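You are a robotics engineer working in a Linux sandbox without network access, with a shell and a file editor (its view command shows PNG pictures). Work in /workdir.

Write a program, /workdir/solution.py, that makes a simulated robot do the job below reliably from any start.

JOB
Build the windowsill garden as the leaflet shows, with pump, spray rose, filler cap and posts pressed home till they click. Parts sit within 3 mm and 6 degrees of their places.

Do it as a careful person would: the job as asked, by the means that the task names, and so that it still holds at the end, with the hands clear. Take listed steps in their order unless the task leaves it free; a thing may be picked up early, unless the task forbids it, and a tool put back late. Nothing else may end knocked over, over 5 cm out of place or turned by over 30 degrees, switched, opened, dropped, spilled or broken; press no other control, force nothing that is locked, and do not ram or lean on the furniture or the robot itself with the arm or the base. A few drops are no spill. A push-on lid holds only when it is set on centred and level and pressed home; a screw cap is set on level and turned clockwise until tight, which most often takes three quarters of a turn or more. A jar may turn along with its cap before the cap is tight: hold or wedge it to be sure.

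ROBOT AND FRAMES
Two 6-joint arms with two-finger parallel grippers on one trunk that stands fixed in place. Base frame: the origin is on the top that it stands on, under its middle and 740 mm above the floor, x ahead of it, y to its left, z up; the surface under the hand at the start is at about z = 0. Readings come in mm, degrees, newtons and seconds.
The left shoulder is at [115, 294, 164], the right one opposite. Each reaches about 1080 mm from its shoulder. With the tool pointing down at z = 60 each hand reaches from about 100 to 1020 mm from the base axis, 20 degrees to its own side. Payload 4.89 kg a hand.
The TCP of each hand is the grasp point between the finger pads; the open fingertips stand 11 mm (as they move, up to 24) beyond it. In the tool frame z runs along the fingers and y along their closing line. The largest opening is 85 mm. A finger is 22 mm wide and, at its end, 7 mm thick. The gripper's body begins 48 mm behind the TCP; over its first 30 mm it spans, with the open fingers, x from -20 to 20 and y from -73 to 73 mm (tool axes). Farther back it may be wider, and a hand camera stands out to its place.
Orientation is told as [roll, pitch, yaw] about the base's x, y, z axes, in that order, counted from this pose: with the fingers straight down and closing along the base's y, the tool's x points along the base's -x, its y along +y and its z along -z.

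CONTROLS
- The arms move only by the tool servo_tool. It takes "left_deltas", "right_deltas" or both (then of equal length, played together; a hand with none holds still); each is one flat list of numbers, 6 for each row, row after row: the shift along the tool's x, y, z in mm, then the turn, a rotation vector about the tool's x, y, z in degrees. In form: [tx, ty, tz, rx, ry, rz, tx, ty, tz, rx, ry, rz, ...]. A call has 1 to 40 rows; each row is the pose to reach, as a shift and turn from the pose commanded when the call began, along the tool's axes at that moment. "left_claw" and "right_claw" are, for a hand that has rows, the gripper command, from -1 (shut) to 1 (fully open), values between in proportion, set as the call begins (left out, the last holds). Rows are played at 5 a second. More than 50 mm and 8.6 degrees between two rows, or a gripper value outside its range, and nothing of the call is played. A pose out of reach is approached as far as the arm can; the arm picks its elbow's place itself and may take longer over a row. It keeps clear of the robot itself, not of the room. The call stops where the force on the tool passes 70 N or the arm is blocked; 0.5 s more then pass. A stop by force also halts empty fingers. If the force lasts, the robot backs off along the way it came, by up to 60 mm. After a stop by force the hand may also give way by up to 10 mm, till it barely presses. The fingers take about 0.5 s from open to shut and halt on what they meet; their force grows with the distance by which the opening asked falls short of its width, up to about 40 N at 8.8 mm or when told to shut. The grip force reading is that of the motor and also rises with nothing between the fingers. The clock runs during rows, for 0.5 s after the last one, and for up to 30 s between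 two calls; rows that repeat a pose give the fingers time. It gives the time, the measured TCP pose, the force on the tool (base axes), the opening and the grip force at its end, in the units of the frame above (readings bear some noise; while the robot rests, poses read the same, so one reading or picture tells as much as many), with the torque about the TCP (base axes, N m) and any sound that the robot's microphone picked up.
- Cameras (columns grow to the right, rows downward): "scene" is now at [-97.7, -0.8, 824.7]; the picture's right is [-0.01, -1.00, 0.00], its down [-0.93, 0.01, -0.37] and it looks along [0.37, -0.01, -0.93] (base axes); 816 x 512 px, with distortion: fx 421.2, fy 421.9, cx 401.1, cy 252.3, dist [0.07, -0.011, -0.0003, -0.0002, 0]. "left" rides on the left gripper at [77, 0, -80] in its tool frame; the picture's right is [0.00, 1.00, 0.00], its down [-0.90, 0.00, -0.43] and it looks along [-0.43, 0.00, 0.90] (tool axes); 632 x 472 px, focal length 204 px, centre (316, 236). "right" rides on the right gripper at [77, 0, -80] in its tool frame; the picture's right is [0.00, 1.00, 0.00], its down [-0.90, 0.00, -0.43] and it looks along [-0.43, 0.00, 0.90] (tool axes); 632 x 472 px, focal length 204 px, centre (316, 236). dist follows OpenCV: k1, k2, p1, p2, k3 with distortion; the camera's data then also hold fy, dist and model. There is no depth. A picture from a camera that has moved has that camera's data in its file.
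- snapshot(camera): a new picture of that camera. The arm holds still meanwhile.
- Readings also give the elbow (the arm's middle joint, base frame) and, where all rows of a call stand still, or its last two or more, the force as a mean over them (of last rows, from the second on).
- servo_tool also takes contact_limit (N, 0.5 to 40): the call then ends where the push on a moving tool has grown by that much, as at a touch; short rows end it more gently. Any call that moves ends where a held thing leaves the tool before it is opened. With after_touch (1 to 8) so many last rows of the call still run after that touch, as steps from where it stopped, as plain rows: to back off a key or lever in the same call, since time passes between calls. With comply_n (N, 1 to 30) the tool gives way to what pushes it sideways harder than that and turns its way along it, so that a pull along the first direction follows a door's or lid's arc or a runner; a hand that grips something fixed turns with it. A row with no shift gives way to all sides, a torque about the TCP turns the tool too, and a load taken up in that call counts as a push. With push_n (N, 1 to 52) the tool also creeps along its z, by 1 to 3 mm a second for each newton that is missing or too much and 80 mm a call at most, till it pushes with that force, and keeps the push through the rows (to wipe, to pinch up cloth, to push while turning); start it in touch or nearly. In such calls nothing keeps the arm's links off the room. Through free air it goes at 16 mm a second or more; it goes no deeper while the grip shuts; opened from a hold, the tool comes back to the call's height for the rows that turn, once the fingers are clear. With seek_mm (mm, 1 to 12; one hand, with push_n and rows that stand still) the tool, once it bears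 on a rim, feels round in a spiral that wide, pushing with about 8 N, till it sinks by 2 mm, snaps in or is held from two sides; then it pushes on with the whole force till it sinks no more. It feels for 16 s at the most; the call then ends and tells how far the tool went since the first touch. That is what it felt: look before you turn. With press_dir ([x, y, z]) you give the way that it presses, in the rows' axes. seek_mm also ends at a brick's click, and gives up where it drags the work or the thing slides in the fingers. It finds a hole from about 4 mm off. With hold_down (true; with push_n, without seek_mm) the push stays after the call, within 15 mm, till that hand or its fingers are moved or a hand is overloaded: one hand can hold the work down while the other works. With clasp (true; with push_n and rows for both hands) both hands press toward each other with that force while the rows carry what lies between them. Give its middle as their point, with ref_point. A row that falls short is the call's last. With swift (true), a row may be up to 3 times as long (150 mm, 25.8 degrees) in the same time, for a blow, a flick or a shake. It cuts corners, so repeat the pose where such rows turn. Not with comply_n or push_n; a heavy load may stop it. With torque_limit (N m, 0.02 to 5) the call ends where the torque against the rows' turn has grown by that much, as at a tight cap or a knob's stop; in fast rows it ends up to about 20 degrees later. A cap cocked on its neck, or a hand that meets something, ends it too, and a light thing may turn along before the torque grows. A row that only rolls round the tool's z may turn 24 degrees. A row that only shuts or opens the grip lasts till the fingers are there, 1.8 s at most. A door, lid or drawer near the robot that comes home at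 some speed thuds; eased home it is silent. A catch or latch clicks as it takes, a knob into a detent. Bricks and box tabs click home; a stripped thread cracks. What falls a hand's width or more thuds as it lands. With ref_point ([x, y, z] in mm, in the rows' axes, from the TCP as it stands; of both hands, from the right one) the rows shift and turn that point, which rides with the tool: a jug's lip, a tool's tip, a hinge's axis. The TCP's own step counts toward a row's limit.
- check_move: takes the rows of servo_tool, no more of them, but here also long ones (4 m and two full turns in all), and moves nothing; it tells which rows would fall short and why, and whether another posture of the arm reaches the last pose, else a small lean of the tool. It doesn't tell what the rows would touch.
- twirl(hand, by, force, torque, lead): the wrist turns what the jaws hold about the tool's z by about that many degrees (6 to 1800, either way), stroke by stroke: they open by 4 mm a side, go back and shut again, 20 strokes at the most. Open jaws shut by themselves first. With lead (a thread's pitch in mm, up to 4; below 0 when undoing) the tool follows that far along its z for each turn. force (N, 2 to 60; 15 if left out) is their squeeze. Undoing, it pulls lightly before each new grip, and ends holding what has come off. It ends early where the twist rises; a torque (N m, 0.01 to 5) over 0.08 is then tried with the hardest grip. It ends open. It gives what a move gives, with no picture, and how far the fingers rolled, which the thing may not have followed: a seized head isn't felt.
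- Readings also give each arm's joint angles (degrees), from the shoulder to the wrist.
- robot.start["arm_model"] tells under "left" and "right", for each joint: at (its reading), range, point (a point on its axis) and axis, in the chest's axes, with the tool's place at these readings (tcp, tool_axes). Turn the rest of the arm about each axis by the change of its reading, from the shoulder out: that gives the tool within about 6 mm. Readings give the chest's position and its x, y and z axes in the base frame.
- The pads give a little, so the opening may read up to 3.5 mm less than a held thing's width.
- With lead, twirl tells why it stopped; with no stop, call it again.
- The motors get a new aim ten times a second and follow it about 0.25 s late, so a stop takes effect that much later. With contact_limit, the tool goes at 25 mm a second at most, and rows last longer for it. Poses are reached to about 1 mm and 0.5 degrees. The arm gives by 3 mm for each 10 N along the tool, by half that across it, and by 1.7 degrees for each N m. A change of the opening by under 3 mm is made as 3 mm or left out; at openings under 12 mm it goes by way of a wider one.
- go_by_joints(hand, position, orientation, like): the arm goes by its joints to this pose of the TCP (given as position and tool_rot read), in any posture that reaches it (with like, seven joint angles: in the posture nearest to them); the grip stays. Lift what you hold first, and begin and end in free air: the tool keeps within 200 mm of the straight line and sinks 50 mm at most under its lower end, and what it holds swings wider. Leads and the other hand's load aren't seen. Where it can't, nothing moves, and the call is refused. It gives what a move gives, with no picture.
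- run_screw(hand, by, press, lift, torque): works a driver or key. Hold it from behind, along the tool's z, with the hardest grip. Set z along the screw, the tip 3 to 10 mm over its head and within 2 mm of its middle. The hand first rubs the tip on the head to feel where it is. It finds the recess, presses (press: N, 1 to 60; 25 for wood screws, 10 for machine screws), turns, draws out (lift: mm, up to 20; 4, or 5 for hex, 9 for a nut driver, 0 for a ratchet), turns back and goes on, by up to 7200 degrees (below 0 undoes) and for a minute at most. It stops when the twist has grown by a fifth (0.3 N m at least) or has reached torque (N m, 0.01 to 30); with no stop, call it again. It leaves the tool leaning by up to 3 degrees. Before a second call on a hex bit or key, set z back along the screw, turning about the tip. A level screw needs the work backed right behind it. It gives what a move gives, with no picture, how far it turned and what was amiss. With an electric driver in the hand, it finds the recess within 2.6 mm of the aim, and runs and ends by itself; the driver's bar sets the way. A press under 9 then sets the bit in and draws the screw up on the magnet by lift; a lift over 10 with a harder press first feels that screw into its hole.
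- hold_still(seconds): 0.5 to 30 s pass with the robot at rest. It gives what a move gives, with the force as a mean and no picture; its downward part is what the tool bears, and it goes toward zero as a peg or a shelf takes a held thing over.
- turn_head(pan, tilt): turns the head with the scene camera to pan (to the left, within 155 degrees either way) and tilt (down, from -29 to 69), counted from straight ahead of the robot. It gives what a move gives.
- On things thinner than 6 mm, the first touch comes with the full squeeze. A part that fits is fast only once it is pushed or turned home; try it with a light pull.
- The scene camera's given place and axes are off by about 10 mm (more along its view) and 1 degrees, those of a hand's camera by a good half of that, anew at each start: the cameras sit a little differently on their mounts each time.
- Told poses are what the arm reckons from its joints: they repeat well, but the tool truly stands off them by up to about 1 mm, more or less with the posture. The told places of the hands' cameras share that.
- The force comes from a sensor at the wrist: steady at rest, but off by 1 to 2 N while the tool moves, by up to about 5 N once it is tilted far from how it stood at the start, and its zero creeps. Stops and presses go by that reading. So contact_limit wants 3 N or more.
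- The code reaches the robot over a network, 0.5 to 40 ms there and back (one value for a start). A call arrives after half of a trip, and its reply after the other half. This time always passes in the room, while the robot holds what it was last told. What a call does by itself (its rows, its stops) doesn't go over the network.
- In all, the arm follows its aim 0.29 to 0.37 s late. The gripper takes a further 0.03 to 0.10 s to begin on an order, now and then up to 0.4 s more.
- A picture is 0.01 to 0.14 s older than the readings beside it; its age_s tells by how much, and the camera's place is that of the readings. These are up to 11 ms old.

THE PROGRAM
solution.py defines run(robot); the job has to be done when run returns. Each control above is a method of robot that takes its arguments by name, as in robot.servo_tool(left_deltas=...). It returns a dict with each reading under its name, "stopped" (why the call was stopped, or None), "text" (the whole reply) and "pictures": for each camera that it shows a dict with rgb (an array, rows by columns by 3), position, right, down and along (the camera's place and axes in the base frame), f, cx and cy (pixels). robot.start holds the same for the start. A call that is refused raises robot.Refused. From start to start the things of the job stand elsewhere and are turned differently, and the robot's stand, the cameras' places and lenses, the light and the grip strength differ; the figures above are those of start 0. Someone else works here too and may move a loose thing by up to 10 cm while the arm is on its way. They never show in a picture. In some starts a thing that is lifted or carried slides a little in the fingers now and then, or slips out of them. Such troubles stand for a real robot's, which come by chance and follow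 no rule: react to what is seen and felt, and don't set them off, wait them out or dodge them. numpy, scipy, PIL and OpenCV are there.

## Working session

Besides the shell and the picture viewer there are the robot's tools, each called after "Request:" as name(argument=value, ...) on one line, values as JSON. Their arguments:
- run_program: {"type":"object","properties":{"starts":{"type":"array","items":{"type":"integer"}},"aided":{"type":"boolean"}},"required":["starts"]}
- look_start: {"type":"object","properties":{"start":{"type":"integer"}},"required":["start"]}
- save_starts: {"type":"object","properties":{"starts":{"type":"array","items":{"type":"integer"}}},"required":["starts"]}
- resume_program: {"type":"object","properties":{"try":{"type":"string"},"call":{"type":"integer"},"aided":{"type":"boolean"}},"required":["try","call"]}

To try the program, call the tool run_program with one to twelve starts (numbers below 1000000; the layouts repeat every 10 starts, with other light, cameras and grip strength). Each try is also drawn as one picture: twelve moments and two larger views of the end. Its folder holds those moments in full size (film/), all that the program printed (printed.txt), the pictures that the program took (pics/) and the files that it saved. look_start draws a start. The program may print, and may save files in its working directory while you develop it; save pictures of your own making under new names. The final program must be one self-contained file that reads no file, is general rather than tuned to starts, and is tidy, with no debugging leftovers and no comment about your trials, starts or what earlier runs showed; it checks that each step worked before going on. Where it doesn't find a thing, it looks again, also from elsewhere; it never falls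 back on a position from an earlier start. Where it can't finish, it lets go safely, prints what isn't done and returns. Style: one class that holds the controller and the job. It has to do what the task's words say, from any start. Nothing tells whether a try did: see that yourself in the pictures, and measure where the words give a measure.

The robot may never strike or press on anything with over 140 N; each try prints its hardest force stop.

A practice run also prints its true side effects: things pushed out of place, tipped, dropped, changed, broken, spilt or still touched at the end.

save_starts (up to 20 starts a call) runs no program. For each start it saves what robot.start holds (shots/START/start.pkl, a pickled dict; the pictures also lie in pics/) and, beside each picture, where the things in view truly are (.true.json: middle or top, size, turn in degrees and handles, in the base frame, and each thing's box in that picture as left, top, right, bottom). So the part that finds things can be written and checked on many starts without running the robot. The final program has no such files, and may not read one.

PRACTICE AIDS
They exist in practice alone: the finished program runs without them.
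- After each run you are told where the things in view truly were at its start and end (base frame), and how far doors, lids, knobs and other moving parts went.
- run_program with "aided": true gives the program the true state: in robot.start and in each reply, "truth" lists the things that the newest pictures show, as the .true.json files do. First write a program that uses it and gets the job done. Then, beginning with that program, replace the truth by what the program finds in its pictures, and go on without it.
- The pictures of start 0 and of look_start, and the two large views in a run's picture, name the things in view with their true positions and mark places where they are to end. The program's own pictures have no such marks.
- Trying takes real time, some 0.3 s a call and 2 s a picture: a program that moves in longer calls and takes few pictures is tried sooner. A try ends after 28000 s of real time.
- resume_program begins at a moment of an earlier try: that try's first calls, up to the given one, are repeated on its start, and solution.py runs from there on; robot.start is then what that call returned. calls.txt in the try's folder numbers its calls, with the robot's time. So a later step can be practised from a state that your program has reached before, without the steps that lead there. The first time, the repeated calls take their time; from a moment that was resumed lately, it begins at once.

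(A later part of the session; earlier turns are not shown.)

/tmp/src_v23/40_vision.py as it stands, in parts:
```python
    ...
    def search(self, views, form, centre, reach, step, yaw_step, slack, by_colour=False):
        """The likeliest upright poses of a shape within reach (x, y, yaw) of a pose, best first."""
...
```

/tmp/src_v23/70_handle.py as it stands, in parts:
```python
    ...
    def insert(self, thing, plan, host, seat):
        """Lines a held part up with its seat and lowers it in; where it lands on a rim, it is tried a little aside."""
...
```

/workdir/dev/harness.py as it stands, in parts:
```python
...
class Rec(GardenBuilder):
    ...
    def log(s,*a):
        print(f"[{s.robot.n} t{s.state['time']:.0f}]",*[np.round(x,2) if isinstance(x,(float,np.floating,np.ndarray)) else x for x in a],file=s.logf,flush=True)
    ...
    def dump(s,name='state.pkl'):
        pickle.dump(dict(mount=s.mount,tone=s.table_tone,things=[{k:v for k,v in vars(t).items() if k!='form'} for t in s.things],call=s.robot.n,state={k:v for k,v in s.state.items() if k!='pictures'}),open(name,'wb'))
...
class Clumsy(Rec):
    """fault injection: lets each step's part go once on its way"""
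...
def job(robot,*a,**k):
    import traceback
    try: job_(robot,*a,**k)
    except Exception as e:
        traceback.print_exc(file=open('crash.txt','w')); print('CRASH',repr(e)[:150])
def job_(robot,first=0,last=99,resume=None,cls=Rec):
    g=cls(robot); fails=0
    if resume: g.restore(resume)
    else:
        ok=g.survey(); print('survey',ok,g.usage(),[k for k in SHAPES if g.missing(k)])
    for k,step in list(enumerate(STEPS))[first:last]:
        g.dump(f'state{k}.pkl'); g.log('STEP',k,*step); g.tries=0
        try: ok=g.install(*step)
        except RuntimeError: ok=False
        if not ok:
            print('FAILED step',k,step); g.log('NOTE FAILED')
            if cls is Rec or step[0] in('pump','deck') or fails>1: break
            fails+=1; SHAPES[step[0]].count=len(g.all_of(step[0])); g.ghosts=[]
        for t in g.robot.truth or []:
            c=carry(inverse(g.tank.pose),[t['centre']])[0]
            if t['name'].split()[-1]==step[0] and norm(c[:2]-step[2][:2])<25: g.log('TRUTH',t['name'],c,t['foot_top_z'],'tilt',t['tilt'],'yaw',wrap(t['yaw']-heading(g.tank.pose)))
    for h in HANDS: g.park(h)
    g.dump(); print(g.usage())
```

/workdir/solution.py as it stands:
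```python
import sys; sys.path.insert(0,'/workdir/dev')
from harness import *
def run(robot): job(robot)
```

```bash
cd /workdir && cp dev/solution_v22.py solution.py; python3 dev/brief.py 023_start51 023_start52 023_start55 023_start56 023_start57 023_start59 | cut -c1-900; tail -30 runs/023_start51/log.txt | cut -c1-200
```

```text
== 023_start51
survey find_workplace=T find_large(holder)=<.......... <found bar [ 133. -242.   16.] tilt0 true[133.0, -241.0, 8.0]t0> find_large(bar)=<..... hunt(rose)
[77 t199] 0 pump: take(R 28.9r) -0.1 take(R 19.3r) carry_to=RAISED lose(pump) recover... <found pump [535. 178.  14.] tilt0 true[536.0, 178.0, 20.0]t0> hunt(pump) seek take(R 3.0s) 1.37 SNAP press28(24) | 0,-0 z6
[162 t416] 1 rose: take(R 2.9s) 1.66 SNAP press28(14)
[194 t459] 2 deck: take(R 2.9s) 0.74 ver.89 | -1,-0 z61
[233 t513] 3 cap: take(R 4.3s) 0.99 SNAP press28(8)
[265 t558] 4 dipstick: take(R 5.3s) -0.3 ver.9 | -1,-44 z18
[297 t605] 5 basket: take(R 4.6s) -0.0 ver.85 | -99,-33 z39
[329 t650] 6 basket: take(R 5.0s) -0.2 ver.86 | -98,33 z39
[361 t696] 7 basket: take(R 5.1s) 0.54 ver.88 | 97,-33 z39
[393 t742] 8 basket: take(R 14.0r) 0.25 take(R 4.9s) 1.01 ver.87 | 98,33 z39
[449 t828] 9 pod: take(R 4.8s) 0.11 ver.91 | -99,-33 z42
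[481 t878] 10 pod: take(R 16.6r) 0.57 take(R 4.7s) -0.2 ver.92 | -98,33 z42
[537 t970] 11 pod: lose(pod) take(L 19.1r)=False....~....~........ hunt(pod) seek take(R 21.9r) -0.1....~...~ <found pod [1109.   46.   30.] tilt0 true[1109.0, 46.0, 32.0]t0> hunt(pod) seek take(L 5.8s) 0.83 ver.9 | 97,-32 z42
[679 t1348] 12 pod: <FAILED>
== 023_start52
survey find_workplace=T find_large(holder)=<.......... <found bar [  -6. -181.   16.] tilt0 true[-7.0, -181.0, 8.0]t0> find_large(bar)=<..... hunt(rose)
[78 t199] 0 pump: take(L 37.4r) 0.34 take(L 21.8r) 10.4 lose(pump) take(L 3.9s)=False...~ <found pump [402. 482.  26.] tilt176 true[401.0, 482.0, 20.0]t180> hunt(pump) seek take(L 37.2r) -0.5 take(L 22.2r) 6.60 take(L 6.3s) 4.55 -0.2 SNAP press28(26) | 0,0 z6
[236 t559] 1 rose: take(L 3.1s) 1.88 SNAP press28(15)
[268 t604] 2 deck: take(L 3.0s) -0.0 ver.89 | 1,-0 z61
[307 t655] 3 cap: take(L 3.9s) -0.0 SNAP press28(23)
[341 t702] 4 dipstick: take(L 5.5s) -0.0 ver.85 | -0,-44 z18
[373 t745] 5 basket: take(L 5.1s) 0.28 ver.77 | -97,-33 z39
[405 t790] 6 basket: take(R 5.2s) -0.5 ver.86 | -97,32 z39
[438 t840] 7 basket: take(R 7.9s) -0.5 ver.85 | 98,-33 z39
[470 t888] 8 basket: take(R 8.4s) -0.0 ver.86 | 99,34 z39
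[503 t939] 9 pod: take(R 5.0s) -0.5 ver.91 | -97,-31 z42
[536 t986] 10 pod: take(R 4.7s) -0.0 ver.91 | -97,33 z42
[568 t1030] 11 pod: take(L 5.1s) -1.1 ver.9 | 98,-34 z42
[601 t1082] 12 pod: take(L 4.6s) -0.4 ver.92 | 99,34 z42
[633 t1128] 13 dome: take(L 3.3s) 0.09 ver.77 | -98,-32 z73
[665 t1170] 14 dome: take(R 5.3s) 0.58 ver.75 | -97,34 z73
[698 t1218] 15 dome: take(L 6.6s) -0.6 ver.87 | 99,-33 z73
[731 t1266] 16 dome: take(R 7.8s) -0.7 ver.71 | 97,33 z73
[764 t1319] 17 post: take(R 2.3s) -0.3 SNAP press28(20)
[798 t1370] 18 post: take(R 2.5s) 0.72 SNAP press28(25)
[832 t1417] 19 bar: take(R 15.3r) -0.3 take(L 3.5s) 0.59 ver.86 | 0,-1 z172
== 023_start55
survey find_workplace=T find_large(holder)=<.......... <found bar [ -56. -133.   16.] tilt0 true[-55.0, -133.0, 8.0]t0> find_large(bar)=<........ hunt(rose)
[88 t213] 0 pump: lose(pump) take(L 31.3r)=False... <found pump [697. 287.  15.] tilt90 true[703.0, 284.0, 16.0]t90> hunt(pump) seek take(L 31.8r) 0.22 take(L 22.0r) 0.15 take(L 5.0s) 5.59 1.39 press28(32) 2.05 SNAP press52(35) | 0,1 z6
[211 t481] 1 rose: take(L 2.9s) 1.44 SNAP press28(9)
[242 t524] 2 deck: take(L 2.9s) -0.3 ver.88 | 0,0 z61
[281 t574] 3 cap: take(L 3.9s) 0.30 SNAP press28(13)
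[313 t618] 4 dipstick: take(R 7.2s) 0.50 ver.86 | -1,-44 z18
[346 t668] 5 basket: take(R 5.0s) -0.1 ver.63 | -98,-32 z39
[378 t714] 6 basket: take(L 5.2s) 0.08 ver.57 | -99,34 z39
[411 t763] 7 basket: take(L 5.0s) 0.13 ver.69 | 98,-32 z39
[443 t808] 8 basket: take(R 7.1s) 1.45 ver.83 | 97,34 z39
[476 t863] 9 pod: take(R 4.2s) 0.93 ver.9 | -98,-33 z42
[508 t907] 10 pod: take(R 4.3s) 0.88 ver.92 | -98,33 z42
[540 t950] 11 pod: take(L 5.0s) 1.07 ver.92 | 99,-32 z42
[573 t1001] 12 pod: take(L 15.5r) 0.23 take(L 4.8s) -0.0 ver.9 | 98,34 z42
[629 t1087] 13 dome: take(L 2.5s) -0.8 ver.76 | -97,-33 z73
[661 t1130] 14 dome: take(L 2.9s) 0.51 ver.66 | -98,32 z73
[693 t1172] 15 dome: take(L 3.3s) 0.42 ver.79 | 98,-34 z73
[725 t1214] 16 dome: take(L 3.4s) 0.08 ver.66 | 98,32 z73
[757 t1256] 17 post: take(R 2.8s) 1.61 SNAP press28(22)
[793 t1311] 18 post: take(R 2.5s) 0.28 SNAP press28(18)
[826 t1357] 19 bar: take(R 5.2s) 1.31 ver.84 | 0,-1 z172
== 023_start56
survey find_workplace=T find_large(holder)=<.......... <found bar [-177. -190.   16.] tilt0 true[-176.0, -189.0, 8.0]t0> find_large(bar)=<....... hunt(rose)
[89 t235] 0 pump: take(L 40.2r) 0.51 take(L 32.3r) 1.16 take(L 9.5s) 0.81 SNAP press28(16) | -1,-0 z6
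[170 t410] 1 rose: take(L 3.2s) 10.4 10.4 8.47 11.0 10.4 9.07 8.07 11.9 11.6 7.57 SNAP press28(5)
[258 t525] 2 deck: take(L 3.1s) -0.0 ver.88 | 0,-0 z61
[297 t585] 3 cap: take(L 4.4s) 0.24 SNAP press28(23)
[331 t633] 4 dipstick: take(L 6.1s) 0.58 ver.89 | -1,-45 z18
[363 t679] 5 basket: take(L 4.9s) 0.25 ver.79 | -98,-33 z39
[395 t726] 6 basket: take(L 5.6s) 0.35 ver.77 | -98,33 z39
[427 t774] 7 basket: take(R 5.8s) 0.06 ver.74 | 98,-33 z39
[460 t829] 8 basket: take(R 8.0s) 0.59 ver.62 | 98,33 z39
[493 t875] 9 pod: take(R 5.4s) -0.5 ver.89 | -98,-34 z42
[526 t924] 10 pod: take(L 5.6s) -0.0 ver.9 | -98,32 z42
[559 t976] 11 pod: take(L 4.4s) 1.14 ver.92 | 99,-33 z42
[591 t1023] 12 pod: take(L 4.5s) 0.21 ver.91 | 99,34 z42
[623 t1068] 13 dome: take(R 4.3s) -0.3 ver.65 | -99,-33 z73
[656 t1116] 14 dome: take(L 7.6s) 1.30 ver.79 | -98,33 z73
[689 t1170] 15 dome: take(R 8.6s) 1.05 ver.67 | 98,-32 z73
[722 t1222] 16 dome: take(R 12.1s) 0.96 ver.58 | 98,32 z73
[754 t1275] 17 post: take(R 3.0s) 1.14 SNAP press28(19)
[787 t1324] 18 post: take(R 2.4s) 2.34 SNAP press28(26)
[823 t1378] 19 bar: take(R 7.7s) -0.5 ver.91 | -1,0 z172
== 023_start57
survey find_workplace=T find_large(holder)=<.......... <found bar [121.  30.  16.] tilt0 true[122.0, 29.0, 8.0]t0> find_large(bar)=<....... hunt(rose)
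[86 t226] 0 pump: take(L 27.8r) 0.42 take(L 19.6r) 1.45 take(L 2.9s) 4.48 -0.2 press28(31) 0.65 SNAP press52(28) | -0,1 z6
[191 t422] 1 rose: take(L 2.8s) 5.69 SNAP press28(10)
[226 t470] 2 deck: take(R 3.4s) -0.1 ver.89 | -0,0 z61
[266 t531] 3 cap: take(L 4.2s) 5.88 5.58 5.98 8.38 8.18 -0.5 SNAP press28(18) | 1,44 z74
[331 t620] 4 dipstick: take(R 6.7s) -0.0 ver.85 | -1,-45 z18
[364 t673] 5 basket: take(R 4.7s) 0.35 ver.83 | -98,-33 z39
[396 t717] 6 basket: take(R 4.9s) 0.08 ver.85 | -98,32 z39
[428 t763] 7 basket: take(R 8.8s) 0.09 ver.88 | 98,-33 z39
[460 t809] 8 basket: take(R 17.1r) 0.53 take(L 5.1s) 0.03 ver.77 | 98,34 z39
[517 t902] 9 pod: take(R 5.3s) -0.0 ver.89 | -99,-32 z42
[550 t956] 10 pod: take(R 13.8r) -0.5 take(L 4.9s) -0.3 ver.9 | -96,33 z42
[607 t1052] 11 pod: take(L 13.7r) -0.1 take(L 4.4s) -1.1 ver.9 | 99,-32 z42
[663 t1140] 12 pod: take(L 18.7r) -0.2 take(L 4.9s) -1.6 ver.89 | 99,34 z42
[719 t1228] 13 dome: lose(dome) take(L 2.4s)=False.......... <found dome [208.  27.  22.] tilt0 true[207.0, 26.0, 22.0]t0> hunt(dome) seek take(L 3.4s) -1.9 ver.85 | -98,-33 z73
[785 t1381] 14 dome: take(L 2.6s) -1.0 ver.81 | -97,35 z73
[817 t1427] 15 dome: take(L 2.5s) -0.8 ver.81 | 98,-32 z73
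[849 t1469] 16 dome: -0.7 press0(5) lid=T take(L 2.7s) -0.7 ver.8 | 98,34 z73
[890 t1528] 17 post: take(L 2.3s) 0.60 SNAP press28(14) | -153,2 z22
[923 t1576] 18 post: take(L 1.9s) 3.40 SNAP press28(17) | 153,2 z22
[956 t1622] 19 bar: take(L 12.1r) 0.11 lose(bar) take(L 1.9s)=False.. <found bar [835. 204.  16.] tilt0 true[836.0, 202.0, 8.0]t0> find_large(bar)=< seek take(L 2.4s) -0.3 ver.91 | -2,2 z172
== 023_start59
survey find_workplace=T find_large(holder)=<.......... <found bar [155. -91.  16.] tilt0 true[156.0, -92.0, 8.0]t0> find_large(bar)=<........ hunt(rose)
[90 t260] 0 pump: take(L 30.8r)=False lose(pump) take(R 31.6r)=False... <found pump [893. -98.  15.] tilt90 true[895.0, -103.0, 16.0]t90> hunt(pump) seek take(R 32.0r) 0.33 take(R 21.1r) 1.34 take(R 5.0s) 4.38 4.48 4.48 4.28 4.28 4.68 4.68 4.78 2.78 4.38 4.38 -0.1 press28(29) 1.67 SNAP press52(34) | -0,0 z6
[278 t608] 1 rose: take(R 2.8s) 0.04 SNAP press28(9) | 0,0 z34
[309 t650] 2 deck: take(R 2.9s) -0.4 ver.89 | -0,0 z61
[348 t700] 3 cap: take(R 4.4s) -1.4 SNAP press28(17)
[381 t748] 4 dipstick: take(R 4.8s) 0.40 ver.87 | -0,-44 z18
[413 t790] 5 basket: take(R 4.8s) -0.8 ver.82 | -97,-33 z39
[445 t835] 6 basket: take(L 5.1s) 0.06 ver.65 | -99,33 z39
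[478 t887] 7 basket: take(L 4.6s) 0.28 ver.71 | 97,-33 z39
[510 t932] 8 basket: take(L 17.1r) -0.0 take(L 4.7s) 0.31 ver.73 | 98,34 z39
[566 t1019] 9 pod: take(L 4.4s) 0.27 ver.9 | -99,-33 z42
[598 t1066] 10 pod: take(L 13.7r) 0.42 take(L 4.4s) -0.4 ver.91 | -100,33 z42
[654 t1156] 11 pod: take(R 17.1r) 0.07 take(R 4.4s) -1.1 ver.91 | 98,-33 z42
[711 t1252] 12 pod: take(L 21.3r) -0.8 take(L 4.5s) -0.5 ver.92 | 99,33 z42
[768 t1347] 13 dome: take(L 2.5s) -0.5 ver.82 | -98,-32 z73
[800 t1392] 14 dome: take(L 2.6s) -0.1 ver.76 | -99,33 z73
[832 t1437] 15 dome: take(R 4.8s) -0.2 ver.72 | 98,-33 z73
[865 t1489] 16 dome: take(R 17.1r) 0.23 take(R 2.7s) -1.0 ver.76 | 99,34 z73
[921 t1579] 17 post: take(R 2.2s) -0.7 SNAP press28(25)
[957 t1634] 18 post: take(R 2.0s) 1.99 SNAP press28(27)
[992 t1682] 19 bar: take(R 2.8s) 0.15 ver.88 | -1,-1 z172
[664 t1327]       check_grip v148 [0.74 0.74]
[664 t1327]         fit deck (v148) moved [ 0.32 -0.53 -1.59] [0.   0.   0.11] sup 0.85
[664 t1327]       register v148 True -> True
[664 t1327]         fit (v148) moved [ 1.22 -0.71  0.  ] [0. 0. 0.] sup 0.7
[664 t1327]       find_seat v148 <basket [ 421.9 -140.5   37.9]> [ 98. -33.  42.   0.   0. 150.] -> [ 423.15 -141.24   40.93    0.      0.    -36.25]
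[665 t1328]       play l 3 None {'contact_limit': 5} err [ 0.23 -0.1   0.13] F [-0.35  0.23  0.08] gap 32.4 20.5  
[667 t1330]       check_grip v149 [0.65 0.65]
[667 t1330]         fit deck (v149) moved [ 0.02  0.34 -1.38] [ 0.    0.   -0.04] sup 0.86
[667 t1330]       register v149 False -> True
[667 t1330]         fit (v149) moved [ 1.25 -0.5   0.  ] [0. 0. 0.] sup 0.63
[667 t1330]       find_seat v149 <basket [ 421.9 -140.5   37.9]> [ 98. -33.  42.   0.   0. 150.] -> [ 423.18 -141.03   40.93    0.      0.    -36.25]
[668 t1332]       play l 5 None {'contact_limit': 5} err [0.22 0.29 0.13] F [ 0.4  -0.1   0.29] gap 32.4 20.3  
[670 t1332]       check_grip v150 [0.7 0.7]
[670 t1332]         fit deck (v150) moved [-0.05  0.23 -1.6 ] [ 0.    0.   -0.01] sup 0.83
[670 t1332]       register v150 False -> True
[672 t1340]         play l 28 None {'contact_limit': 4} err [-0.38 -0.71  4.83] F [-0.13 -0.12  0.49] gap 32.4 20.8 : the force on the tool changed by as much as  
[673 t1341]         play l 3 None {} err [-0.02 -0.02  2.35] F [-1.13  0.38  4.49] gap 32.4 20.0  
[673 t1341]       lower left [ 421.88 -140.19  110.37   55.99  171.07    0.  ] 43 -> 0.83
[675 t1344]       play l 3 41.0 {} err [-0.02  0.08  0.5 ] F [-0.27 -0.4  -0.01] gap 41.7 0.0  
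[679 t1348]           fit deck (v151) moved [-0.09 -0.06 -1.79] [ 0.    0.   -0.13] sup 0.85
[679 t1348]         register v151 -> True
[679 t1348]         fit pod (v151) moved [-0.54 -0.81  0.59] [0. 0. 0.] sup 0.9
[679 t1348]       verify <pod [ 421.7 -141.4   41.3]> [left c5.8 seat w33 held[  0.6  -0.2 -69.4  -0.    0.    0. ] end[ 422. -141.   41.]] 0.83 -> True
[679 t1348]     insert <pod [ 421.7 -141.4   41.3]> [left c5.8 seat w33 held[  0.6  -0.2 -69.4  -0.    0.    0. ] end[ 422. -141.   41.]] <basket [ 421.9 -140.4   37.7]> [ 98. -33.  42.   0.   0. 150.
[679 t1348]   install pod basket (98 -33 42.00) -> True
[679 t1348] TRUTH cress pod [ 97.27 -32.27  75.79] [42.0, 106.0] tilt 0 yaw 28.37
[679 t1348] STEP 12 pod basket (98, 33, 42.0)
[679 t1348]   install pod basket (98 33 42.00) -> False
[679 t1348] NOTE FAILED
[680 t1354]   play l 20 None {} err [ 3.7   0.39 -0.12] F [ 0.11 -0.32  0.55] gap 41.7 0.0  
```

```bash
cd /workdir && python3 - <<'E'
s=open('dev/harness.py').read()
s=s.replace("def job_(robot,first=0,last=99,resume=None,cls=Rec):","def job_(robot,first=0,last=99,resume=None,cls=Rec,only=None):")
s=s.replace("        g.dump(f'state{k}.pkl'); g.log('STEP'","        if only and k not in only: continue\n        g.dump(f'state{k}.pkl'); g.log('STEP'")
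open('dev/harness.py','w').write(s)
E
cat > solution.py <<'E'
import sys; sys.path.insert(0,'/workdir/dev')
from harness import *
Clumsy.kinds=('cap','dipstick','basket','pod','dome','post','bar')
def run(robot): job(robot,cls=Clumsy,only=(2,3,5,9,13,17,18,19))
E
```

```text
(no output)
```

Request:
run_program(starts=[60,62,63,64,68], aided=true)

```text
start 60: the program ran to its end; ended at 1538 s after 682 calls; force stops 0; side effects: sill lamp on the floor; picture: runs/024_start60/film.png
truly, at the start (base frame, mm): planting deck middle [363.0, -183.0, 16.0], turned -127.0 degrees; slotted basket middle [300.0, 443.0, 23.0], turned -37.0 degrees; cress pod middle [511.0, 323.0, 32.0], turned 44.0 degrees; growing dome middle [233.0, 376.0, 22.0], turned 19.0 degrees; slotted basket middle [568.0, 579.0, 23.0], turned 11.0 degrees; cress pod middle [404.0, 333.0, 32.0], turned -10.0 degrees; growing dome middle [79.0, 174.0, 22.0], turned 120.0 degrees; slotted basket middle [589.0, 418.0, 23.0], turned 68.0 degrees; cress pod middle [178.0, 261.0, 32.0], turned 117.0 degrees; growing dome middle [72.0, 59.0, 22.0], turned -138.0 degrees; slotted basket middle [619.0, 327.0, 23.0], turned -3.0 degrees; cress pod middle [508.0, 205.0, 32.0], turned -52.0 degrees; growing dome middle [183.0, -126.0, 22.0], turned 21.0 degrees; dipstick middle [300.0, 268.0, 35.0], turned 13.0 degrees; lamp bar middle [-76.0, -142.0, 8.0], turned -48.0 degrees; small pump middle [484.0, 41.0, 16.0], turned -137.0 degrees
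truly, at the end (base frame, mm): planting deck middle [322.0, 91.0, 77.0], turned 40.0 degrees; slotted basket middle [300.0, 443.0, 23.0], turned -37.0 degrees; cress pod middle [336.0, 26.0, 88.0], turned -32.0 degrees; growing dome middle [233.0, 376.0, 22.0], turned 19.0 degrees; slotted basket middle [542.0, 572.0, 23.0], turned 36.0 degrees; cress pod middle [404.0, 333.0, 32.0], turned -10.0 degrees; growing dome middle [268.0, 3.0, 95.0], turned -140.0 degrees; slotted basket middle [589.0, 418.0, 23.0], turned 68.0 degrees; cress pod middle [178.0, 261.0, 32.0], turned 117.0 degrees; growing dome middle [450.0, 464.0, 22.0], turned -3.0 degrees; slotted basket middle [268.0, 2.0, 62.0], turned -8.0 degrees; cress pod middle [268.0, 2.0, 74.0], turned -101.0 degrees; growing dome middle [198.0, -208.0, 22.0], turned -12.0 degrees; dipstick middle [300.0, 268.0, 35.0], turned 13.0 degrees; small pump middle [484.0, 41.0, 16.0], turned -137.0 degrees; spray rose middle [342.0, 255.0, 12.0], turned 96.0 degrees
survey True sim 238s real 449s cpu 99s mem 479MB calls 86 pics 24 []
FAILED step 18 ('post', 'tank', (153, 0, 24.0))
FAILED step 19 ('bar', 'tank', (0, 0, 172))
sim 1538s real 2392s cpu 364s mem 479MB calls 682 pics 155

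start 62: the program ran to its end; ended at 3053 s after 1546 calls; force stops 0; side effects: none; picture: runs/024_start62/film.png
truly, at the start (base frame, mm): planting deck middle [435.0, -94.0, 16.0], turned -139.0 degrees; slotted basket middle [265.0, 351.0, 23.0], turned 19.0 degrees; cress pod middle [470.0, 204.0, 32.0], turned -8.0 degrees; growing dome middle [108.0, 206.0, 22.0], turned 66.0 degrees; slotted basket middle [195.0, 271.0, 23.0], turned -10.0 degrees; cress pod middle [530.0, 255.0, 32.0], turned -16.0 degrees; growing dome middle [-121.0, -148.0, 22.0], turned 133.0 degrees; slotted basket middle [365.0, 282.0, 23.0], turned -35.0 degrees; cress pod middle [557.0, 179.0, 32.0], turned -124.0 degrees; growing dome middle [225.0, 161.0, 22.0], turned -66.0 degrees; slotted basket middle [469.0, 366.0, 23.0], turned 145.0 degrees; cress pod middle [562.0, 331.0, 32.0], turned 41.0 degrees; growing dome middle [193.0, -201.0, 22.0], turned 150.0 degrees; dipstick middle [141.0, 125.0, 35.0], turned 142.0 degrees; lamp bar middle [-7.0, -181.0, 8.0], turned -51.0 degrees; spray rose middle [519.0, 544.0, 13.0], turned 177.0 degrees
truly, at the end (base frame, mm): planting deck middle [297.0, 62.0, 77.0], turned -145.0 degrees; slotted basket middle [265.0, 351.0, 23.0], turned 19.0 degrees; cress pod middle [533.0, -27.0, 15.0], turned -100.0 degrees; growing dome middle [108.0, 206.0, 22.0], turned 66.0 degrees; slotted basket middle [195.0, 271.0, 23.0], turned -10.0 degrees; cress pod middle [530.0, 255.0, 32.0], turned -16.0 degrees; growing dome middle [-121.0, -148.0, 22.0], turned 133.0 degrees; slotted basket middle [359.0, 145.0, 62.0], turned -136.0 degrees; cress pod middle [360.0, 145.0, 74.0], turned -105.0 degrees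; growing dome middle [133.0, 123.0, 27.0], turned -178.0 degrees; slotted basket middle [425.0, 408.0, 23.0], turned 144.0 degrees; cress pod middle [562.0, 331.0, 32.0], turned 41.0 degrees; growing dome middle [358.0, 145.0, 95.0], turned -171.0 degrees; dipstick middle [78.0, 121.0, 9.0], turned -74.0 degrees; lamp bar middle [384.0, 632.0, 8.0], turned 61.0 degrees; small pump middle [228.0, 471.0, 16.0], turned 101.0 degrees
survey True sim 225s real 453s cpu 108s mem 449MB calls 84 pics 24 []
FAILED step 3 ('cap', 'deck', (0, 44, 74.0))
FAILED step 18 ('post', 'tank', (153, 0, 24.0))
FAILED step 19 ('bar', 'tank', (0, 0, 172))
sim 3053s real 4866s cpu 586s mem 449MB calls 1546 pics 319

start 63: the program ran to its end; ended at 1362 s after 632 calls; force stops 0; side effects: none; picture: runs/024_start63/film.png
truly, at the start (base frame, mm): planting deck middle [540.0, -395.0, 16.0], turned 87.0 degrees; slotted basket middle [774.0, 102.0, 23.0], turned 49.0 degrees; cress pod middle [842.0, -139.0, 32.0], turned -28.0 degrees; growing dome middle [341.0, 90.0, 22.0], turned -111.0 degrees; slotted basket middle [1011.0, -18.0, 23.0], turned 178.0 degrees; cress pod middle [911.0, -131.0, 32.0], turned 60.0 degrees; growing dome middle [416.0, 6.0, 22.0], turned -100.0 degrees; slotted basket middle [756.0, -182.0, 23.0], turned -164.0 degrees; cress pod middle [1002.0, -132.0, 32.0], turned 124.0 degrees; growing dome middle [348.0, -333.0, 22.0], turned -149.0 degrees; slotted basket middle [903.0, 162.0, 23.0], turned 108.0 degrees; cress pod middle [760.0, -28.0, 32.0], turned -153.0 degrees; growing dome middle [7.0, -117.0, 22.0], turned 18.0 degrees; dipstick middle [403.0, -254.0, 35.0], turned 91.0 degrees; lamp bar middle [119.0, -171.0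, 8.0], turned -96.0 degrees; small pump middle [524.0, 79.0, 16.0], turned 45.0 degrees
truly, at the end (base frame, mm): 
survey True sim 198s real 389s cpu 92s mem 445MB calls 77 pics 23 []
sim 1362s real 2203s cpu 402s mem 445MB calls 632 pics 143

start 64: the program ran to its end; ended at 2757 s after 922 calls; force stops 0; side effects: none; picture: runs/024_start64/film.png
truly, at the start (base frame, mm): planting deck middle [406.0, -96.0, 16.0], turned -121.0 degrees; slotted basket middle [271.0, 243.0, 23.0], turned 84.0 degrees; cress pod middle [424.0, 397.0, 32.0], turned 178.0 degrees; growing dome middle [211.0, -190.0, 22.0], turned -147.0 degrees; slotted basket middle [445.0, 606.0, 23.0], turned -77.0 degrees; cress pod middle [559.0, 432.0, 32.0], turned 21.0 degrees; growing dome middle [-46.0, -319.0, 22.0], turned 163.0 degrees; slotted basket middle [379.0, 341.0, 23.0], turned 37.0 degrees; cress pod middle [234.0, 328.0, 32.0], turned 95.0 degrees; growing dome middle [160.0, 210.0, 22.0], turned 126.0 degrees; slotted basket middle [660.0, 501.0, 23.0], turned -52.0 degrees; cress pod middle [345.0, 465.0, 32.0], turned -3.0 degrees; growing dome middle [105.0, 111.0, 22.0], turned -61.0 degrees; dipstick middle [16.0, 94.0, 35.0], turned -147.0 degrees; lamp bar middle [93.0, -299.0, 8.0], turned 140.0 degrees; small pump middle [626.0, 356.0, 16.0], turned 96.0 degrees
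truly, at the end (base frame, mm): 
survey True sim 251s real 500s cpu 119s mem 459MB calls 83 pics 24 []
FAILED step 3 ('cap', 'deck', (0, 44, 74.0))
FAILED step 18 ('post', 'tank', (153, 0, 24.0))
FAILED step 19 ('bar', 'tank', (0, 0, 172))
sim 2758s real 4197s cpu 949s mem 461MB calls 922 pics 222

start 68: the program ran to its end; ended at 2548 s after 881 calls; force stops 0; side effects: none; picture: runs/024_start68/film.png
truly, at the start (base frame, mm): planting deck middle [335.0, -359.0, 16.0], turned 44.0 degrees; slotted basket middle [482.0, 30.0, 23.0], turned 104.0 degrees; cress pod middle [836.0, 87.0, 32.0], turned 58.0 degrees; growing dome middle [233.0, 164.0, 22.0], turned -88.0 degrees; slotted basket middle [711.0, 162.0, 23.0], turned -177.0 degrees; cress pod middle [749.0, -78.0, 32.0], turned 175.0 degrees; slotted basket middle [401.0, 151.0, 23.0], turned -120.0 degrees; cress pod middle [728.0, -4.0, 32.0], turned -31.0 degrees; growing dome middle [-201.0, -29.0, 22.0], turned 133.0 degrees; slotted basket middle [782.0, 214.0, 23.0], turned -1.0 degrees; cress pod middle [576.0, 43.0, 32.0], turned -171.0 degrees; growing dome middle [76.0, 76.0, 22.0], turned -95.0 degrees; dipstick middle [348.0, 65.0, 35.0], turned 2.0 degrees; lamp bar middle [-93.0, -121.0, 8.0], turned -84.0 degrees; small pump middle [685.0, -92.0, 16.0], turned -27.0 degrees; spray rose middle [668.0, 53.0, 13.0], turned -151.0 degrees
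truly, at the end (base frame, mm): planting deck middle [319.0, -99.0, 77.0], turned -174.0 degrees; slotted basket middle [482.0, 30.0, 23.0], turned 104.0 degrees; cress pod middle [836.0, 87.0, 32.0], turned 58.0 degrees; growing dome middle [120.0, 202.0, 22.0], turned -134.0 degrees; slotted basket middle [413.0, -57.0, 62.0], turned 160.0 degrees; cress pod middle [749.0, -78.0, 32.0], turned 175.0 degrees; growing dome middle [76.0, -292.0, 22.0], turned 82.0 degrees; slotted basket middle [401.0, 151.0, 23.0], turned -120.0 degrees; cress pod middle [728.0, -4.0, 32.0], turned -31.0 degrees; growing dome middle [-201.0, -29.0, 22.0], turned 133.0 degrees; slotted basket middle [487.0, -35.0, 23.0], turned -66.0 degrees; cress pod middle [414.0, -58.0, 74.0], turned 159.0 degrees; growing dome middle [412.0, -57.0, 95.0], turned -44.0 degrees; dipstick middle [348.0, 65.0, 35.0], turned 2.0 degrees; lamp bar middle [232.0, -44.0, 81.0], turned 103.0 degrees; small pump middle [685.0, -92.0, 16.0], turned -27.0 degrees
survey True sim 257s real 483s cpu 122s mem 490MB calls 91 pics 26 []
FAILED step 18 ('post', 'tank', (153, 0, 24.0))
FAILED step 19 ('bar', 'tank', (0, 0, 172))
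sim 2548s real 3769s cpu 818s mem 490MB calls 881 pics 217
```

```bash
cd /workdir && cp dev/solution_v22.py solution.py; python3 dev/brief.py 024_start60 024_start62 024_start63 024_start64 024_start68 | grep -v '^survey' | cut -c1-1500
```

```text
== 024_start60
[86 t238] 2 deck: take(L 2.4s) 0.84 ver.86 | -0,0 z61
[125 t313] 3 cap: lose(cap) take(L 4.4s)=False... <found cap [394. 548.   9.] tilt180> hunt(cap) seek take(L 4.7s) !thud <let fall at [244. 136. 127.]> carry_to=RAISED lose(cap) recover... <found cap [401. 444.   9.] tilt0> hunt(cap) seek take(L 38.0r) carry_to=RAISED lose(cap) recover... <found cap [457. 488.   9.] tilt180> hunt(cap) seek take(L 4.9s) 0.39 SNAP press28(26)
[234 t510] 5 basket: take(L 4.9s) !thud <let fall at [377.  57. 155.]> carry_to=RAISED lose(basket) recover.... <found basket [542. 572.  15.] tilt180 true[542.0, 572.0, 23.0]t180> hunt(basket) seek take(L 5.0s) 0.12 ver.79 | -99,-32 z39
[296 t636] 9 pod: take(L 4.6s) <let fall at [-87. -36. 170.]> carry_to=RAISED lose(pod) recover...~ <found pod [338.  28.  88.] tilt86 true[336.0, 26.0, 88.0]t87> hunt(pod) seek take(L 4.6s) -0.4 ver.91 | -98,-32 z42
[355 t746] 13 dome: take(R 3.8s) !thud <let fall at [-174.  -57.  162.]> carry_to=RAISED lose(dome) recover... <found dome [ 197. -208.   22.] tilt0 true[198.0, -208.0, 22.0]t180> hunt(dome) seek -3.9 press0(0) lid=F take(L 6.4s) 0.61 ver.79 | -98,-32 z73
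[425 t874] 17 post: take(L 2.9s) <let fall at [-227.    7.  237.]> carry_to=RAISED lose(post) recover....~.~.~..~.~ <found post [ 20. -51.   7.] tilt90> hunt(post) seek take(R 2.5s) 0.58 SNAP press28(17)
[507 t1070] 18 post: take(R 7.4r) !thud <let fall at [290.  11. 122.]> carry_to=RAISED lose(rose) recover take(L 11.1r) 0.38 <FAILED>
[550 t1149] 19 bar: take(R 6.1s) !thud <let fall at [-733.   71.  228.]> carry_to=RAISED lose(bar) recover.......... find_large(bar) seek.......... find_large(bar) seek.......... find_large(bar) seek <FAILED>
== 024_start62
[84 t225] 2 deck: take(L 2.4s) -0.1 ver.89 | 1,-1 z61
[123 t306] 3 cap: take(L 3.9s) !thud <let fall at [-65.  70. 130.]> carry_to=RAISED lose(cap) recover..... <found cap [446. 134.   9.] tilt180> hunt(cap) seek take(L 7.3r) -0.8 <FAILED>
[181 t428] 5 basket: lose(basket) take(L 5.1s)=False... <found basket [426. 409.  30.] tilt0 true[425.0, 408.0, 23.0]t0> hunt(basket) seek take(L 6.0s) <let fall at [-98. -33. 152.]> carry_to=RAISED lose(basket) recover...~ <found basket [366. 170. 104.] tilt0 true[365.0, 169.0, 96.0]t0> hunt(basket) seek take(L 6.1s) -0.3 ver.84 | -98,-33 z39
[261 t621] 9 pod: take(L 4.5s) <let fall at [-96. -22. 176.]> carry_to=RAISED lose(pod) recover... <found pod [430.  97.  89.] tilt86 true[431.0, 99.0, 89.0]t87> hunt(pod) seek take(L 4.8s) -1.1 ver.9 | -98,-32 z42
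[321 t724] 13 dome: take(L 3.5s) !thud <let fall at [-76. -51. 164.]> carry_to=RAISED lose(dome) recover.......~.~ <found dome [134. 122.  26.] tilt98 true[133.0, 123.0, 27.0]t90> hunt(dome) seek take(R 5.2s) 0.36 ver.65 | -99,-35 z73
[398 t912] 17 post: take(R 2.3s) !thud <let fall at [-166.  -11.  237.]> carry_to=RAISED lose(post) recover....~ <found post [532. 138.   7.] tilt90> hunt(post) seek take(R 2.3s) 2.97 SNAP press28(24)
[463 t1036] 18 post: take(L 24.2r) !thud <let fall at [-398. -210.  131.]> carry_to=RAISED lose(post) recover....~ <found post [538. 522.   7.] tilt90> hunt(post) seek take(L 14.5s)=False take(L 28.3r)=False take(L 19.4r) -0.1 take(L 14.6s) -0.1 press28(22) -3.6 press52(1) insert=False lose(post) take(L 3.8s)=False....~.~.~ <found post [191.  79. 109.] tilt77> hunt(post) seek lose(post) take(R 16.5s)=False...~....~.~.~......... hunt(post) seek.....~.~.~........~... hunt(post) seek <FAILED>
[721 t1768] 19 bar: take(L 20.6r) <let fall at [392. -15. 111.]> carry_to=RAISED lose(bar) recover.. <found bar [   3. -189.   16.] tilt0 true[3.0, -188.0, 8.0]t0> find_large(bar)=< seek take(L 20.9r) 0.74... seek_garden preview=False take(L 3.9s) X X X X X X X X X X X X X X X X insert=False -0.2 put_back... seek_garden take(L 4.3s) <slid [ 0.1  0.  -5.8] 0.3> X X 7.65 X X X X X X X 7.35 X 7.35 <slid [ 0.  -0.2  0.7] 2.0> X X X insert=False -0.3 put_back... seek_garden take(L 5.3s)=RAISED lose(bar) recover.. <found bar [383. 631.  16.] tilt0 true[383.0, 630.0, 8.0]t0> find_large(bar)=< seek take(L 7.2s) X X X X X X X X 9.29 <slid [-0.2 -0.3 -0.1] 1.4> X X X X X X X insert=False -0.5 put_back... seek_garden take(L 7.7s) <slid [ 0.1  0.1 -3.5] 0.2> X X X X X 7.76 <slid [ 0.1 -0.2  0.5] 1.7> X X X X X X X X X X insert=False <slid [ 0.1  0.3 -5.9] 0.3> -0.6 put_back...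 seek_garden take(L 8.1s) X X X X X X X X X X X X <slid [-0.1  0.1 -4.6] 0.9> X X X X insert=False -0.0 put_back... seek_garden <FAILED>
== 024_start63
[77 t198] 2 deck: take(R 2.8s) 0.52 ver.9 | -0,-1 z61
[117 t270] 3 cap: take(R 4.2s) !thud <let fall at [-128.    4.  136.]> carry_to=RAISED lose(cap) recover... <found cap [ 740. -101.    9.] tilt0> hunt(cap) seek take(R 4.3s) 1.05 SNAP press28(22)
[179 t366] 5 basket: take(R 4.8s) <let fall at [-124.  -57.  158.]> carry_to=RAISED lose(basket) recover...~ <found basket [597.   4.  15.] tilt180> hunt(basket) seek take(R 5.2s) 0.61 ver.71
[238 t490] 9 pod: take(R 4.3s) !thud <let fall at [-172.  -81.  172.]> carry_to=RAISED lose(pod) recover... <found pod [760. -29.  30.] tilt0> hunt(pod) seek take(R 4.3s) 0.80 ver.9
[297 t588] 13 dome: take(R 2.4s) <let fall at [-98. -32. 150.]> carry_to=RAISED lose(dome) recover...... <found dome [ 639. -109.   94.] tilt0> hunt(dome) seek -0.7 press0(5) lid=T take(R 2.8s) 0.40 ver.76
[374 t726] 17 post: take(R 2.2s) !thud <let fall at [227. -27. 266.]> carry_to=RAISED lose(post) recover.. <found post [ 256. -130.   90.] tilt0> hunt(post) seek take(R 2.3s) 2.26 SNAP press28(27)
[433 t813] 18 post: take(R 1.8s) <let fall at [183.  -7. 233.]> carry_to=RAISED lose(post) recover.....~..~.~.~.~.~.~...... hunt(post) seek...~.~.~ <found post [ 275. -228.   22.] tilt103> hunt(post) seek take(L 20.1s) 0.10 SNAP press28(17)
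[563 t1252] 19 bar: take(L 6.5s) <let fall at [ 350. -275.  215.]> carry_to=RAISED lose(bar) recover.. <found bar [167. 164.  16.] tilt0> find_large(bar)=< seek take(L 3.7s) 0.21 ver.85
== 024_start64
[83 t251] 2 deck: take(R 2.0s) -0.5 ver.9 | 0,0 z61
[123 t312] 3 cap: take(L 4.6s)=RAISED lose(cap) recover... <found cap [489. 467.  15.] tilt90> hunt(cap) seek take(L 27.7r) !thud <let fall at [ 60. 211. 128.]> carry_to=RAISED lose(cap) recover...~.~....~........ hunt(cap) seek...~............. hunt(cap) seek......~...~....... hunt(cap) seek <FAILED>
[345 t1108] 5 basket: take(R 4.9s) !thud <let fall at [-157.  -61.  157.]> carry_to=RAISED lose(basket) recover... <found basket [374. 328.  30.] tilt0 true[374.0, 327.0, 23.0]t0> hunt(basket) seek take(R 4.8s) -0.1 ver.9 | -98,-32 z39
[404 t1223] 9 pod: take(L 5.5s) !thud <let fall at [-162.  -14.  173.]> carry_to=RAISED lose(pod) recover... <found pod [488. 338.  15.] tilt86 true[488.0, 340.0, 16.0]t87> hunt(pod) seek take(L 5.3s) -0.5 ver.92 | -100,-33 z42
[464 t1326] 13 dome: take(L 3.9s) <let fall at [-99. -34. 159.]> carry_to=RAISED lose(dome) recover... <found dome [294. 156. 101.] tilt90 true[294.0, 155.0, 101.0]t90> hunt(dome) seek take(R 4.5s)=False lose(dome) take(R 4.9s)=False... <found dome [ 268. -167.   22.] tilt0 true[267.0, -167.0, 22.0]t0> hunt(dome) seek -0.6 press0(6) lid=T take(L 4.4s) -0.7 ver.74 | -99,-33 z73
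[556 t1520] 17 post: take(R 2.8s) !thud <let fall at [237.  58. 247.]> carry_to=RAISED lose(post) recover.. <found post [ 137. -124.   90.] tilt0> hunt(post) seek take(R 2.3s) 2.71 SNAP press28(23)
[615 t1612] 18 post: take(R 2.1s) <let fall at [187.   2. 237.]> carry_to=RAISED lose(post) recover.....~..~.~.~.~........ hunt(post) seek.....~.~.~.~.......... hunt(post) seek.....~.~. <found post [ 10. -61.   7.] tilt90> hunt(post) seek <FAILED>
[779 t2336] 19 bar: !reach take(L 64.3r)=False take(L 65.9r) carry_to=False !reach carry_to=False carry_to=False carry_to=False lose(dome) 136. !reach !reach lose(bar) put_back.. <found bar [  88. -284.   16.] tilt0 true[88.0, -284.0, 8.0]t0> find_large(bar)=< seek take(L 64.9r) carry_to=False !reach carry_to=False carry_to=False carry_to=False lose(dome) 136. !reach !reach lose(bar) put_back.......... find_large(bar) seek.......... find_large(bar) seek <FAILED>
== 024_start68
[91 t257] 2 deck: take(L 3.0s) <slid [ 0.4 -0.4 -5.3] 0.1> -0.3 ver.85 | 0,1 z61
[131 t349] 3 cap: take(L 3.7s) <let fall at [ -0.  45. 129.]> carry_to=RAISED lose(cap) recover... <found cap [ 359. -148.   82.] tilt0> hunt(cap) seek take(L 5.4s) 0.10 SNAP press28(16)
[192 t444] 5 basket: take(L 4.8s) !thud <let fall at [-97. -34. 151.]> carry_to=RAISED lose(basket) recover....~............ hunt(basket) seek take(L 4.6s) -0.2 ver.55 | -97,-34 z39
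[301 t824] 9 pod: take(L 4.0s) <let fall at [-98. -33. 172.]> carry_to=RAISED lose(pod) recover..... <found pod [414. -56.  72.] tilt0 true[414.0, -56.0, 74.0]t0> hunt(pod) seek take(L 5.8s) 0.35 ver.86 | -99,-33 z42
[366 t934] 13 dome: take(L 3.0s) !thud <let fall at [  19. -224.  161.]> carry_to=RAISED lose(dome) recover..... <found dome [121. 202.  22.] tilt0 true[120.0, 202.0, 22.0]t180> hunt(dome) seek take(L 4.1s) 0.20 ver.77 | -96,-34 z73
[431 t1055] 17 post: take(R 3.1s) <let fall at [  6. -47. 286.]> carry_to=RAISED lose(post) recover.....~.~.~........~... hunt(post) seek take(R 3.8s) -0.2 SNAP press28(17)
[551 t1409] 18 post:......~.~.~.~.~........ hunt(post) seek....~.~...~.......... hunt(post) seek.................. hunt(post) seek <FAILED>
[749 t2148] 19 bar: take(R 7.3s) <let fall at [ 26.  14. 221.]> carry_to=RAISED lose(bar) recover.......... find_large(bar) seek.......... find_large(bar) seek.......... find_large(bar) seek <FAILED>
```

```bash
cd /workdir && cat > dev/t52.py <<'E'
import glob,re
tot=0
for d in sorted(glob.glob('/workdir/runs/0[12]*')):
    try: L=open(d+'/log.txt').read().split('\n'); R=open(d+'/replies.txt').read()
    except: continue
    lifts=[(int(l[1:].split()[0]),re.search(r'note_grip <(\w+)',l).group(1)) for l in L if 'note_grip <' in l]
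    ev=[int(b.split()[0]) for b in R.split('\n# ')[1:] if 'left the tool' in b]
    fall=[int(l[1:].split()[0]) for l in L if 'let fall' in l]
    sl=[int(l[1:].split()[0]) for l in L if 'NOTE slid' in l]
    def idx(c):
        p=[(i+1,k,c-n) for i,(n,k) in enumerate(lifts) if n<=c]; return p[-1] if p else None
    if lifts: print(d.split('/')[-1],len(lifts),'out',[idx(c) for c in ev if c not in fall],'slid',[idx(c)[:2] for c in sl][:6])
E
python3 dev/t52.py
```

```text
014_start21 3 out [(1, 'pump', 3)] slid []
014_start22 2 out [] slid []
014_start24 3 out [] slid []
014_start26 3 out [(2, 'pump', 3)] slid [(1, 'pump')]
015_start21 15 out [(5, 'deck', 2), (13, 'deck', 11), (15, 'deck', 2)] slid [(1, 'pump'), (6, 'deck'), (8, 'deck'), (11, 'deck'), (12, 'deck'), (13, 'deck')]
015_start22 16 out [] slid []
015_start24 21 out [] slid []
015_start26 18 out [] slid [(1, 'pump'), (8, 'deck'), (14, 'deck'), (15, 'deck'), (16, 'deck')]
017_start21 26 out [] slid [(26, 'bar')]
017_start24 21 out [] slid []
017_start26 22 out [] slid []
017_start28 27 out [(9, 'basket', 3), (12, 'basket', 2)] slid [(1, 'pump'), (3, 'pump'), (10, 'basket'), (21, 'dome'), (25, 'post'), (26, 'bar')]
018_start28 9 out [] slid [(1, 'bar'), (1, 'bar'), (2, 'bar'), (2, 'bar'), (2, 'bar'), (2, 'bar')]
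019_start28 2 out [(1, 'bar', 2)] slid []
020_start31 27 out [] slid [(26, 'bar')]
020_start34 24 out [] slid [(23, 'bar')]
020_start38 25 out [] slid []
020_start39 6 out [(3, 'pump', 3)] slid []
021_start42 42 out [(2, 'pump', 2), (3, 'pump', 2), (36, 'dome', 3)] slid [(5, 'pump'), (5, 'pump'), (10, 'deck')]
021_start43 24 out [] slid []
021_start45 18 out [] slid []
021_start47 35 out [(3, 'pump', 3), (11, 'dipstick', 1), (12, 'basket', 3), (32, 'pod', 1)] slid []
023_start51 17 out [(2, 'pump', 3)] slid []
023_start52 25 out [] slid []
023_start55 23 out [] slid []
023_start56 22 out [] slid []
023_start57 27 out [] slid []
023_start59 27 out [] slid []
024_start60 15 out [(3, 'cap', 3)] slid []
024_start62 22 out [(19, 'bar', 2)] slid [(18, 'bar'), (18, 'bar'), (20, 'bar'), (21, 'bar'), (21, 'bar'), (21, 'bar')]
024_start63 15 out [] slid []
024_start64 14 out [(2, 'cap', 2)] slid []
024_start68 12 out [] slid [(1, 'deck')]
```

```bash
cd /workdir && cat dev/t24.py dev/t34.py dev/f.sh; sed -n 1,200p dev/meas.py | grep -n "^def " ; cd runs; . ../dev/f.sh; f 024_start60 440 475 130 | grep -v play | head -40
```

```text
from meas import *
# usage: run calls...  -> whole pictures (rotated) with believed outlines of given kinds
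run=sys.argv[1]; kinds=sys.argv[2].split(','); calls=list(map(int,sys.argv[3:]))
g,V=loadrun(run,only=lambda v:False); want=[min(V,key=lambda v:abs(v.call-c)).index for c in calls]
g,V=loadrun(run,only=lambda v:v.index in want); ims=[]
for k in want:
    v=V[k]; im=((v.rgb[:,:,::-1]/255.)**0.8*255).astype(np.uint8).copy()
    for kind,p in v.things:
        if kind in kinds:
            for a in g.project(v,carry(p,g.outline(SHAPES[kind],carry(inverse(p),[g.camera(v)[:3,3]])[0])[:,:3])): cv2.circle(im,tuple(np.clip(a*8,-1e5,1e5).astype(int)),5,(0,0,255),-1,cv2.LINE_AA,3)
    cv2.putText(im,str(v.call),(5,20),0,0.7,(0,255,255),2); ims.append(im)
sheet(ims,2)
from meas import *
# usage: kind run:view ... -> plain crops
kind=sys.argv[1]; ims=[]
for a in sys.argv[2:]:
    run,k=a.split(':'); k=int(k); g,V=loadrun(run,sorted(glob.glob(run_dir(run)+'/state*.pkl'))[0].split('/')[-1],only=lambda v:v.index==k); v=V[k]
    p=min([p for n,p in v.things if n==kind],key=lambda p:norm(p[:2,3]-v.tool[:2,3])); uv=g.project(v,carry(p,SHAPES[kind].skin))
    c=(uv.min(0)+uv.max(0))/2; s=int(np.ptp(uv,axis=0).max()*1.25)
    ims.append(cv2.resize(cv2.getRectSubPix(v.rgb[:,:,::-1].copy(),(s,s),tuple(c)),(280,280),interpolation=cv2.INTER_CUBIC)[::-1,::-1])
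sheet(ims,min(len(ims),4))
f () 
{ 
    awk -v a=$2 -v b=$3 '{n=substr($1,2)+0} n>=a&&n<=b' $1/log.txt | sed -E 's/\[(left|right) c[0-9.]+ (seat|relay) w[0-9.]+ (held[^]]*\]) end[^]]*\]\]/\3/; s/ +/ /g; s/-?0\. /0 /g' | cut -c1-${4:-190}
}
5:def views_from_log(path,start):
11:def draw(g,view,items,scale=3,pad=15,size=None,match=True):
24:def sheet(ims,cols,path='/workdir/dev/m1.png'):
28:def joint(g,items,hands=(),reaches=(6,4,3,2,1.5,1.5),verbose=True):
65:def load(path):
69:def truth(V):
74:def ortho(g,V,frame,xr,yr,step,z=0,best=True):
82:def run_dir(r): return r if '/' in str(r) else sorted(glob.glob(f'/workdir/runs/{r}*'))[0]
83:def loadrun(r,state='state.pkl',only=None):
[441 t899] NOTE let fall at [-227. 7. 237.]
[441 t899] carry_to <post [101.2 -72.6 6.4]> held[ -1.2 0.2 -138.5 0 0 0 ] -> RAISED
[441 t899] lose <post [144.2 -50.7 0 ]> -> None
[443 t902] recover left -> None
[446 t906] look_at [144.2 -50.7 84.8] 300 -> v99
[449 t912] look_at [144.2 -50.7 84.8] 300 -> v100
[449 t912] fit holder (v99) moved [0.95 0.19 0 ] [0 0 0.25] sup 0.88
[449 t912] confirm <holder [100.9 -73.4 0 ]> (v99) 0.60 -> True
[449 t912] find_small arr(38842, 3) (post) True -> ([512.3 192.4 79.3])
[452 t922] look_at [512.3 192.4 79.3] 190 -> v101
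[452 t922] find_small arr(38842, 3) (post) True -> ()
[455 t930] look_at [144.2 -50.7 84.8] 190 -> v102
[455 t930] in_seats (v99 v100 v101 v102) post -> ()
[455 t930] leaning (v99 v100 v101 v102) post [144.2 -50.7 84.8] -> ((0.27 post [220.36 -13.75 31.37 -55.11 9.06 151.55]) (0.23 pos
[455 t930] find_small arr(38842, 3) (post) True -> ()
[458 t944] look_at [144.2 -50.7 84.8] 190 -> v103
[458 t944] in_seats (v99 v100 v101 v102 v103) post -> ()
[458 t944] leaning (v99 v100 v101 v102 v103) post [144.2 -50.7 84.8] -> ((0.23 post [189.57 -63.49 118.06 -94.99 87.38 54.1 ]) (0.
[458 t944] find_small arr(38842, 3) (post) True -> ()
[462 t964] look_at [144.2 -50.7 84.8] 190 -> v104
[462 t964] in_seats (v99 v100 v101 v102 v103 v104) post -> ()
[462 t964] leaning (v99 v100 v101 v102 v103 v104) post [144.2 -50.7 84.8] -> ((0.23 post [190.17 -62.03 113.62 -94.54 86.63 54.33]
[462 t964] find_small arr(38842, 3) (post) True -> ([-82.5 -84.6 6.8])
[467 t991] look_at [-82.5 -84.6 6.8] 190 -> v105
[467 t991] find_small arr(38842, 3) (post) True -> ([ 36.6 -45.9 6.8])
[471 t1007] look_at [ 36.6 -45.9 111.8] 190 -> v106
[471 t1007] in_seats (v99 v100 v101 v102 v103 v104) post -> ()
[471 t1007] leaning (v99 v100 v101 v102 v103 v104) post [ 36.6 -45.9 111.8] -> ()
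[471 t1007] find_small arr(38842, 3) (post) True -> ([ 36.6 -45.9 6.8])
[474 t1016] look_at [ 36.6 -45.9 111.8] 190 -> v107
[474 t1016] in_seats (v99 v100 v101 v102 v103 v104) post -> ()
[474 t1016] leaning (v99 v100 v101 v102 v103 v104) post [ 36.6 -45.9 111.8] -> ()
[474 t1016] NOTE found post [ 20 -51. 7.] tilt90
[474 t1016] find_small arr(38842, 3) (post) True -> ()
[474 t1016] hunt (post) True -> None
[474 t1016] seek post -> None
```

```bash
cd /workdir/dev && export OMP_NUM_THREADS=1 && python3 t24.py 024_start60 none 446 449 471 474
```

```text
(no output)
```

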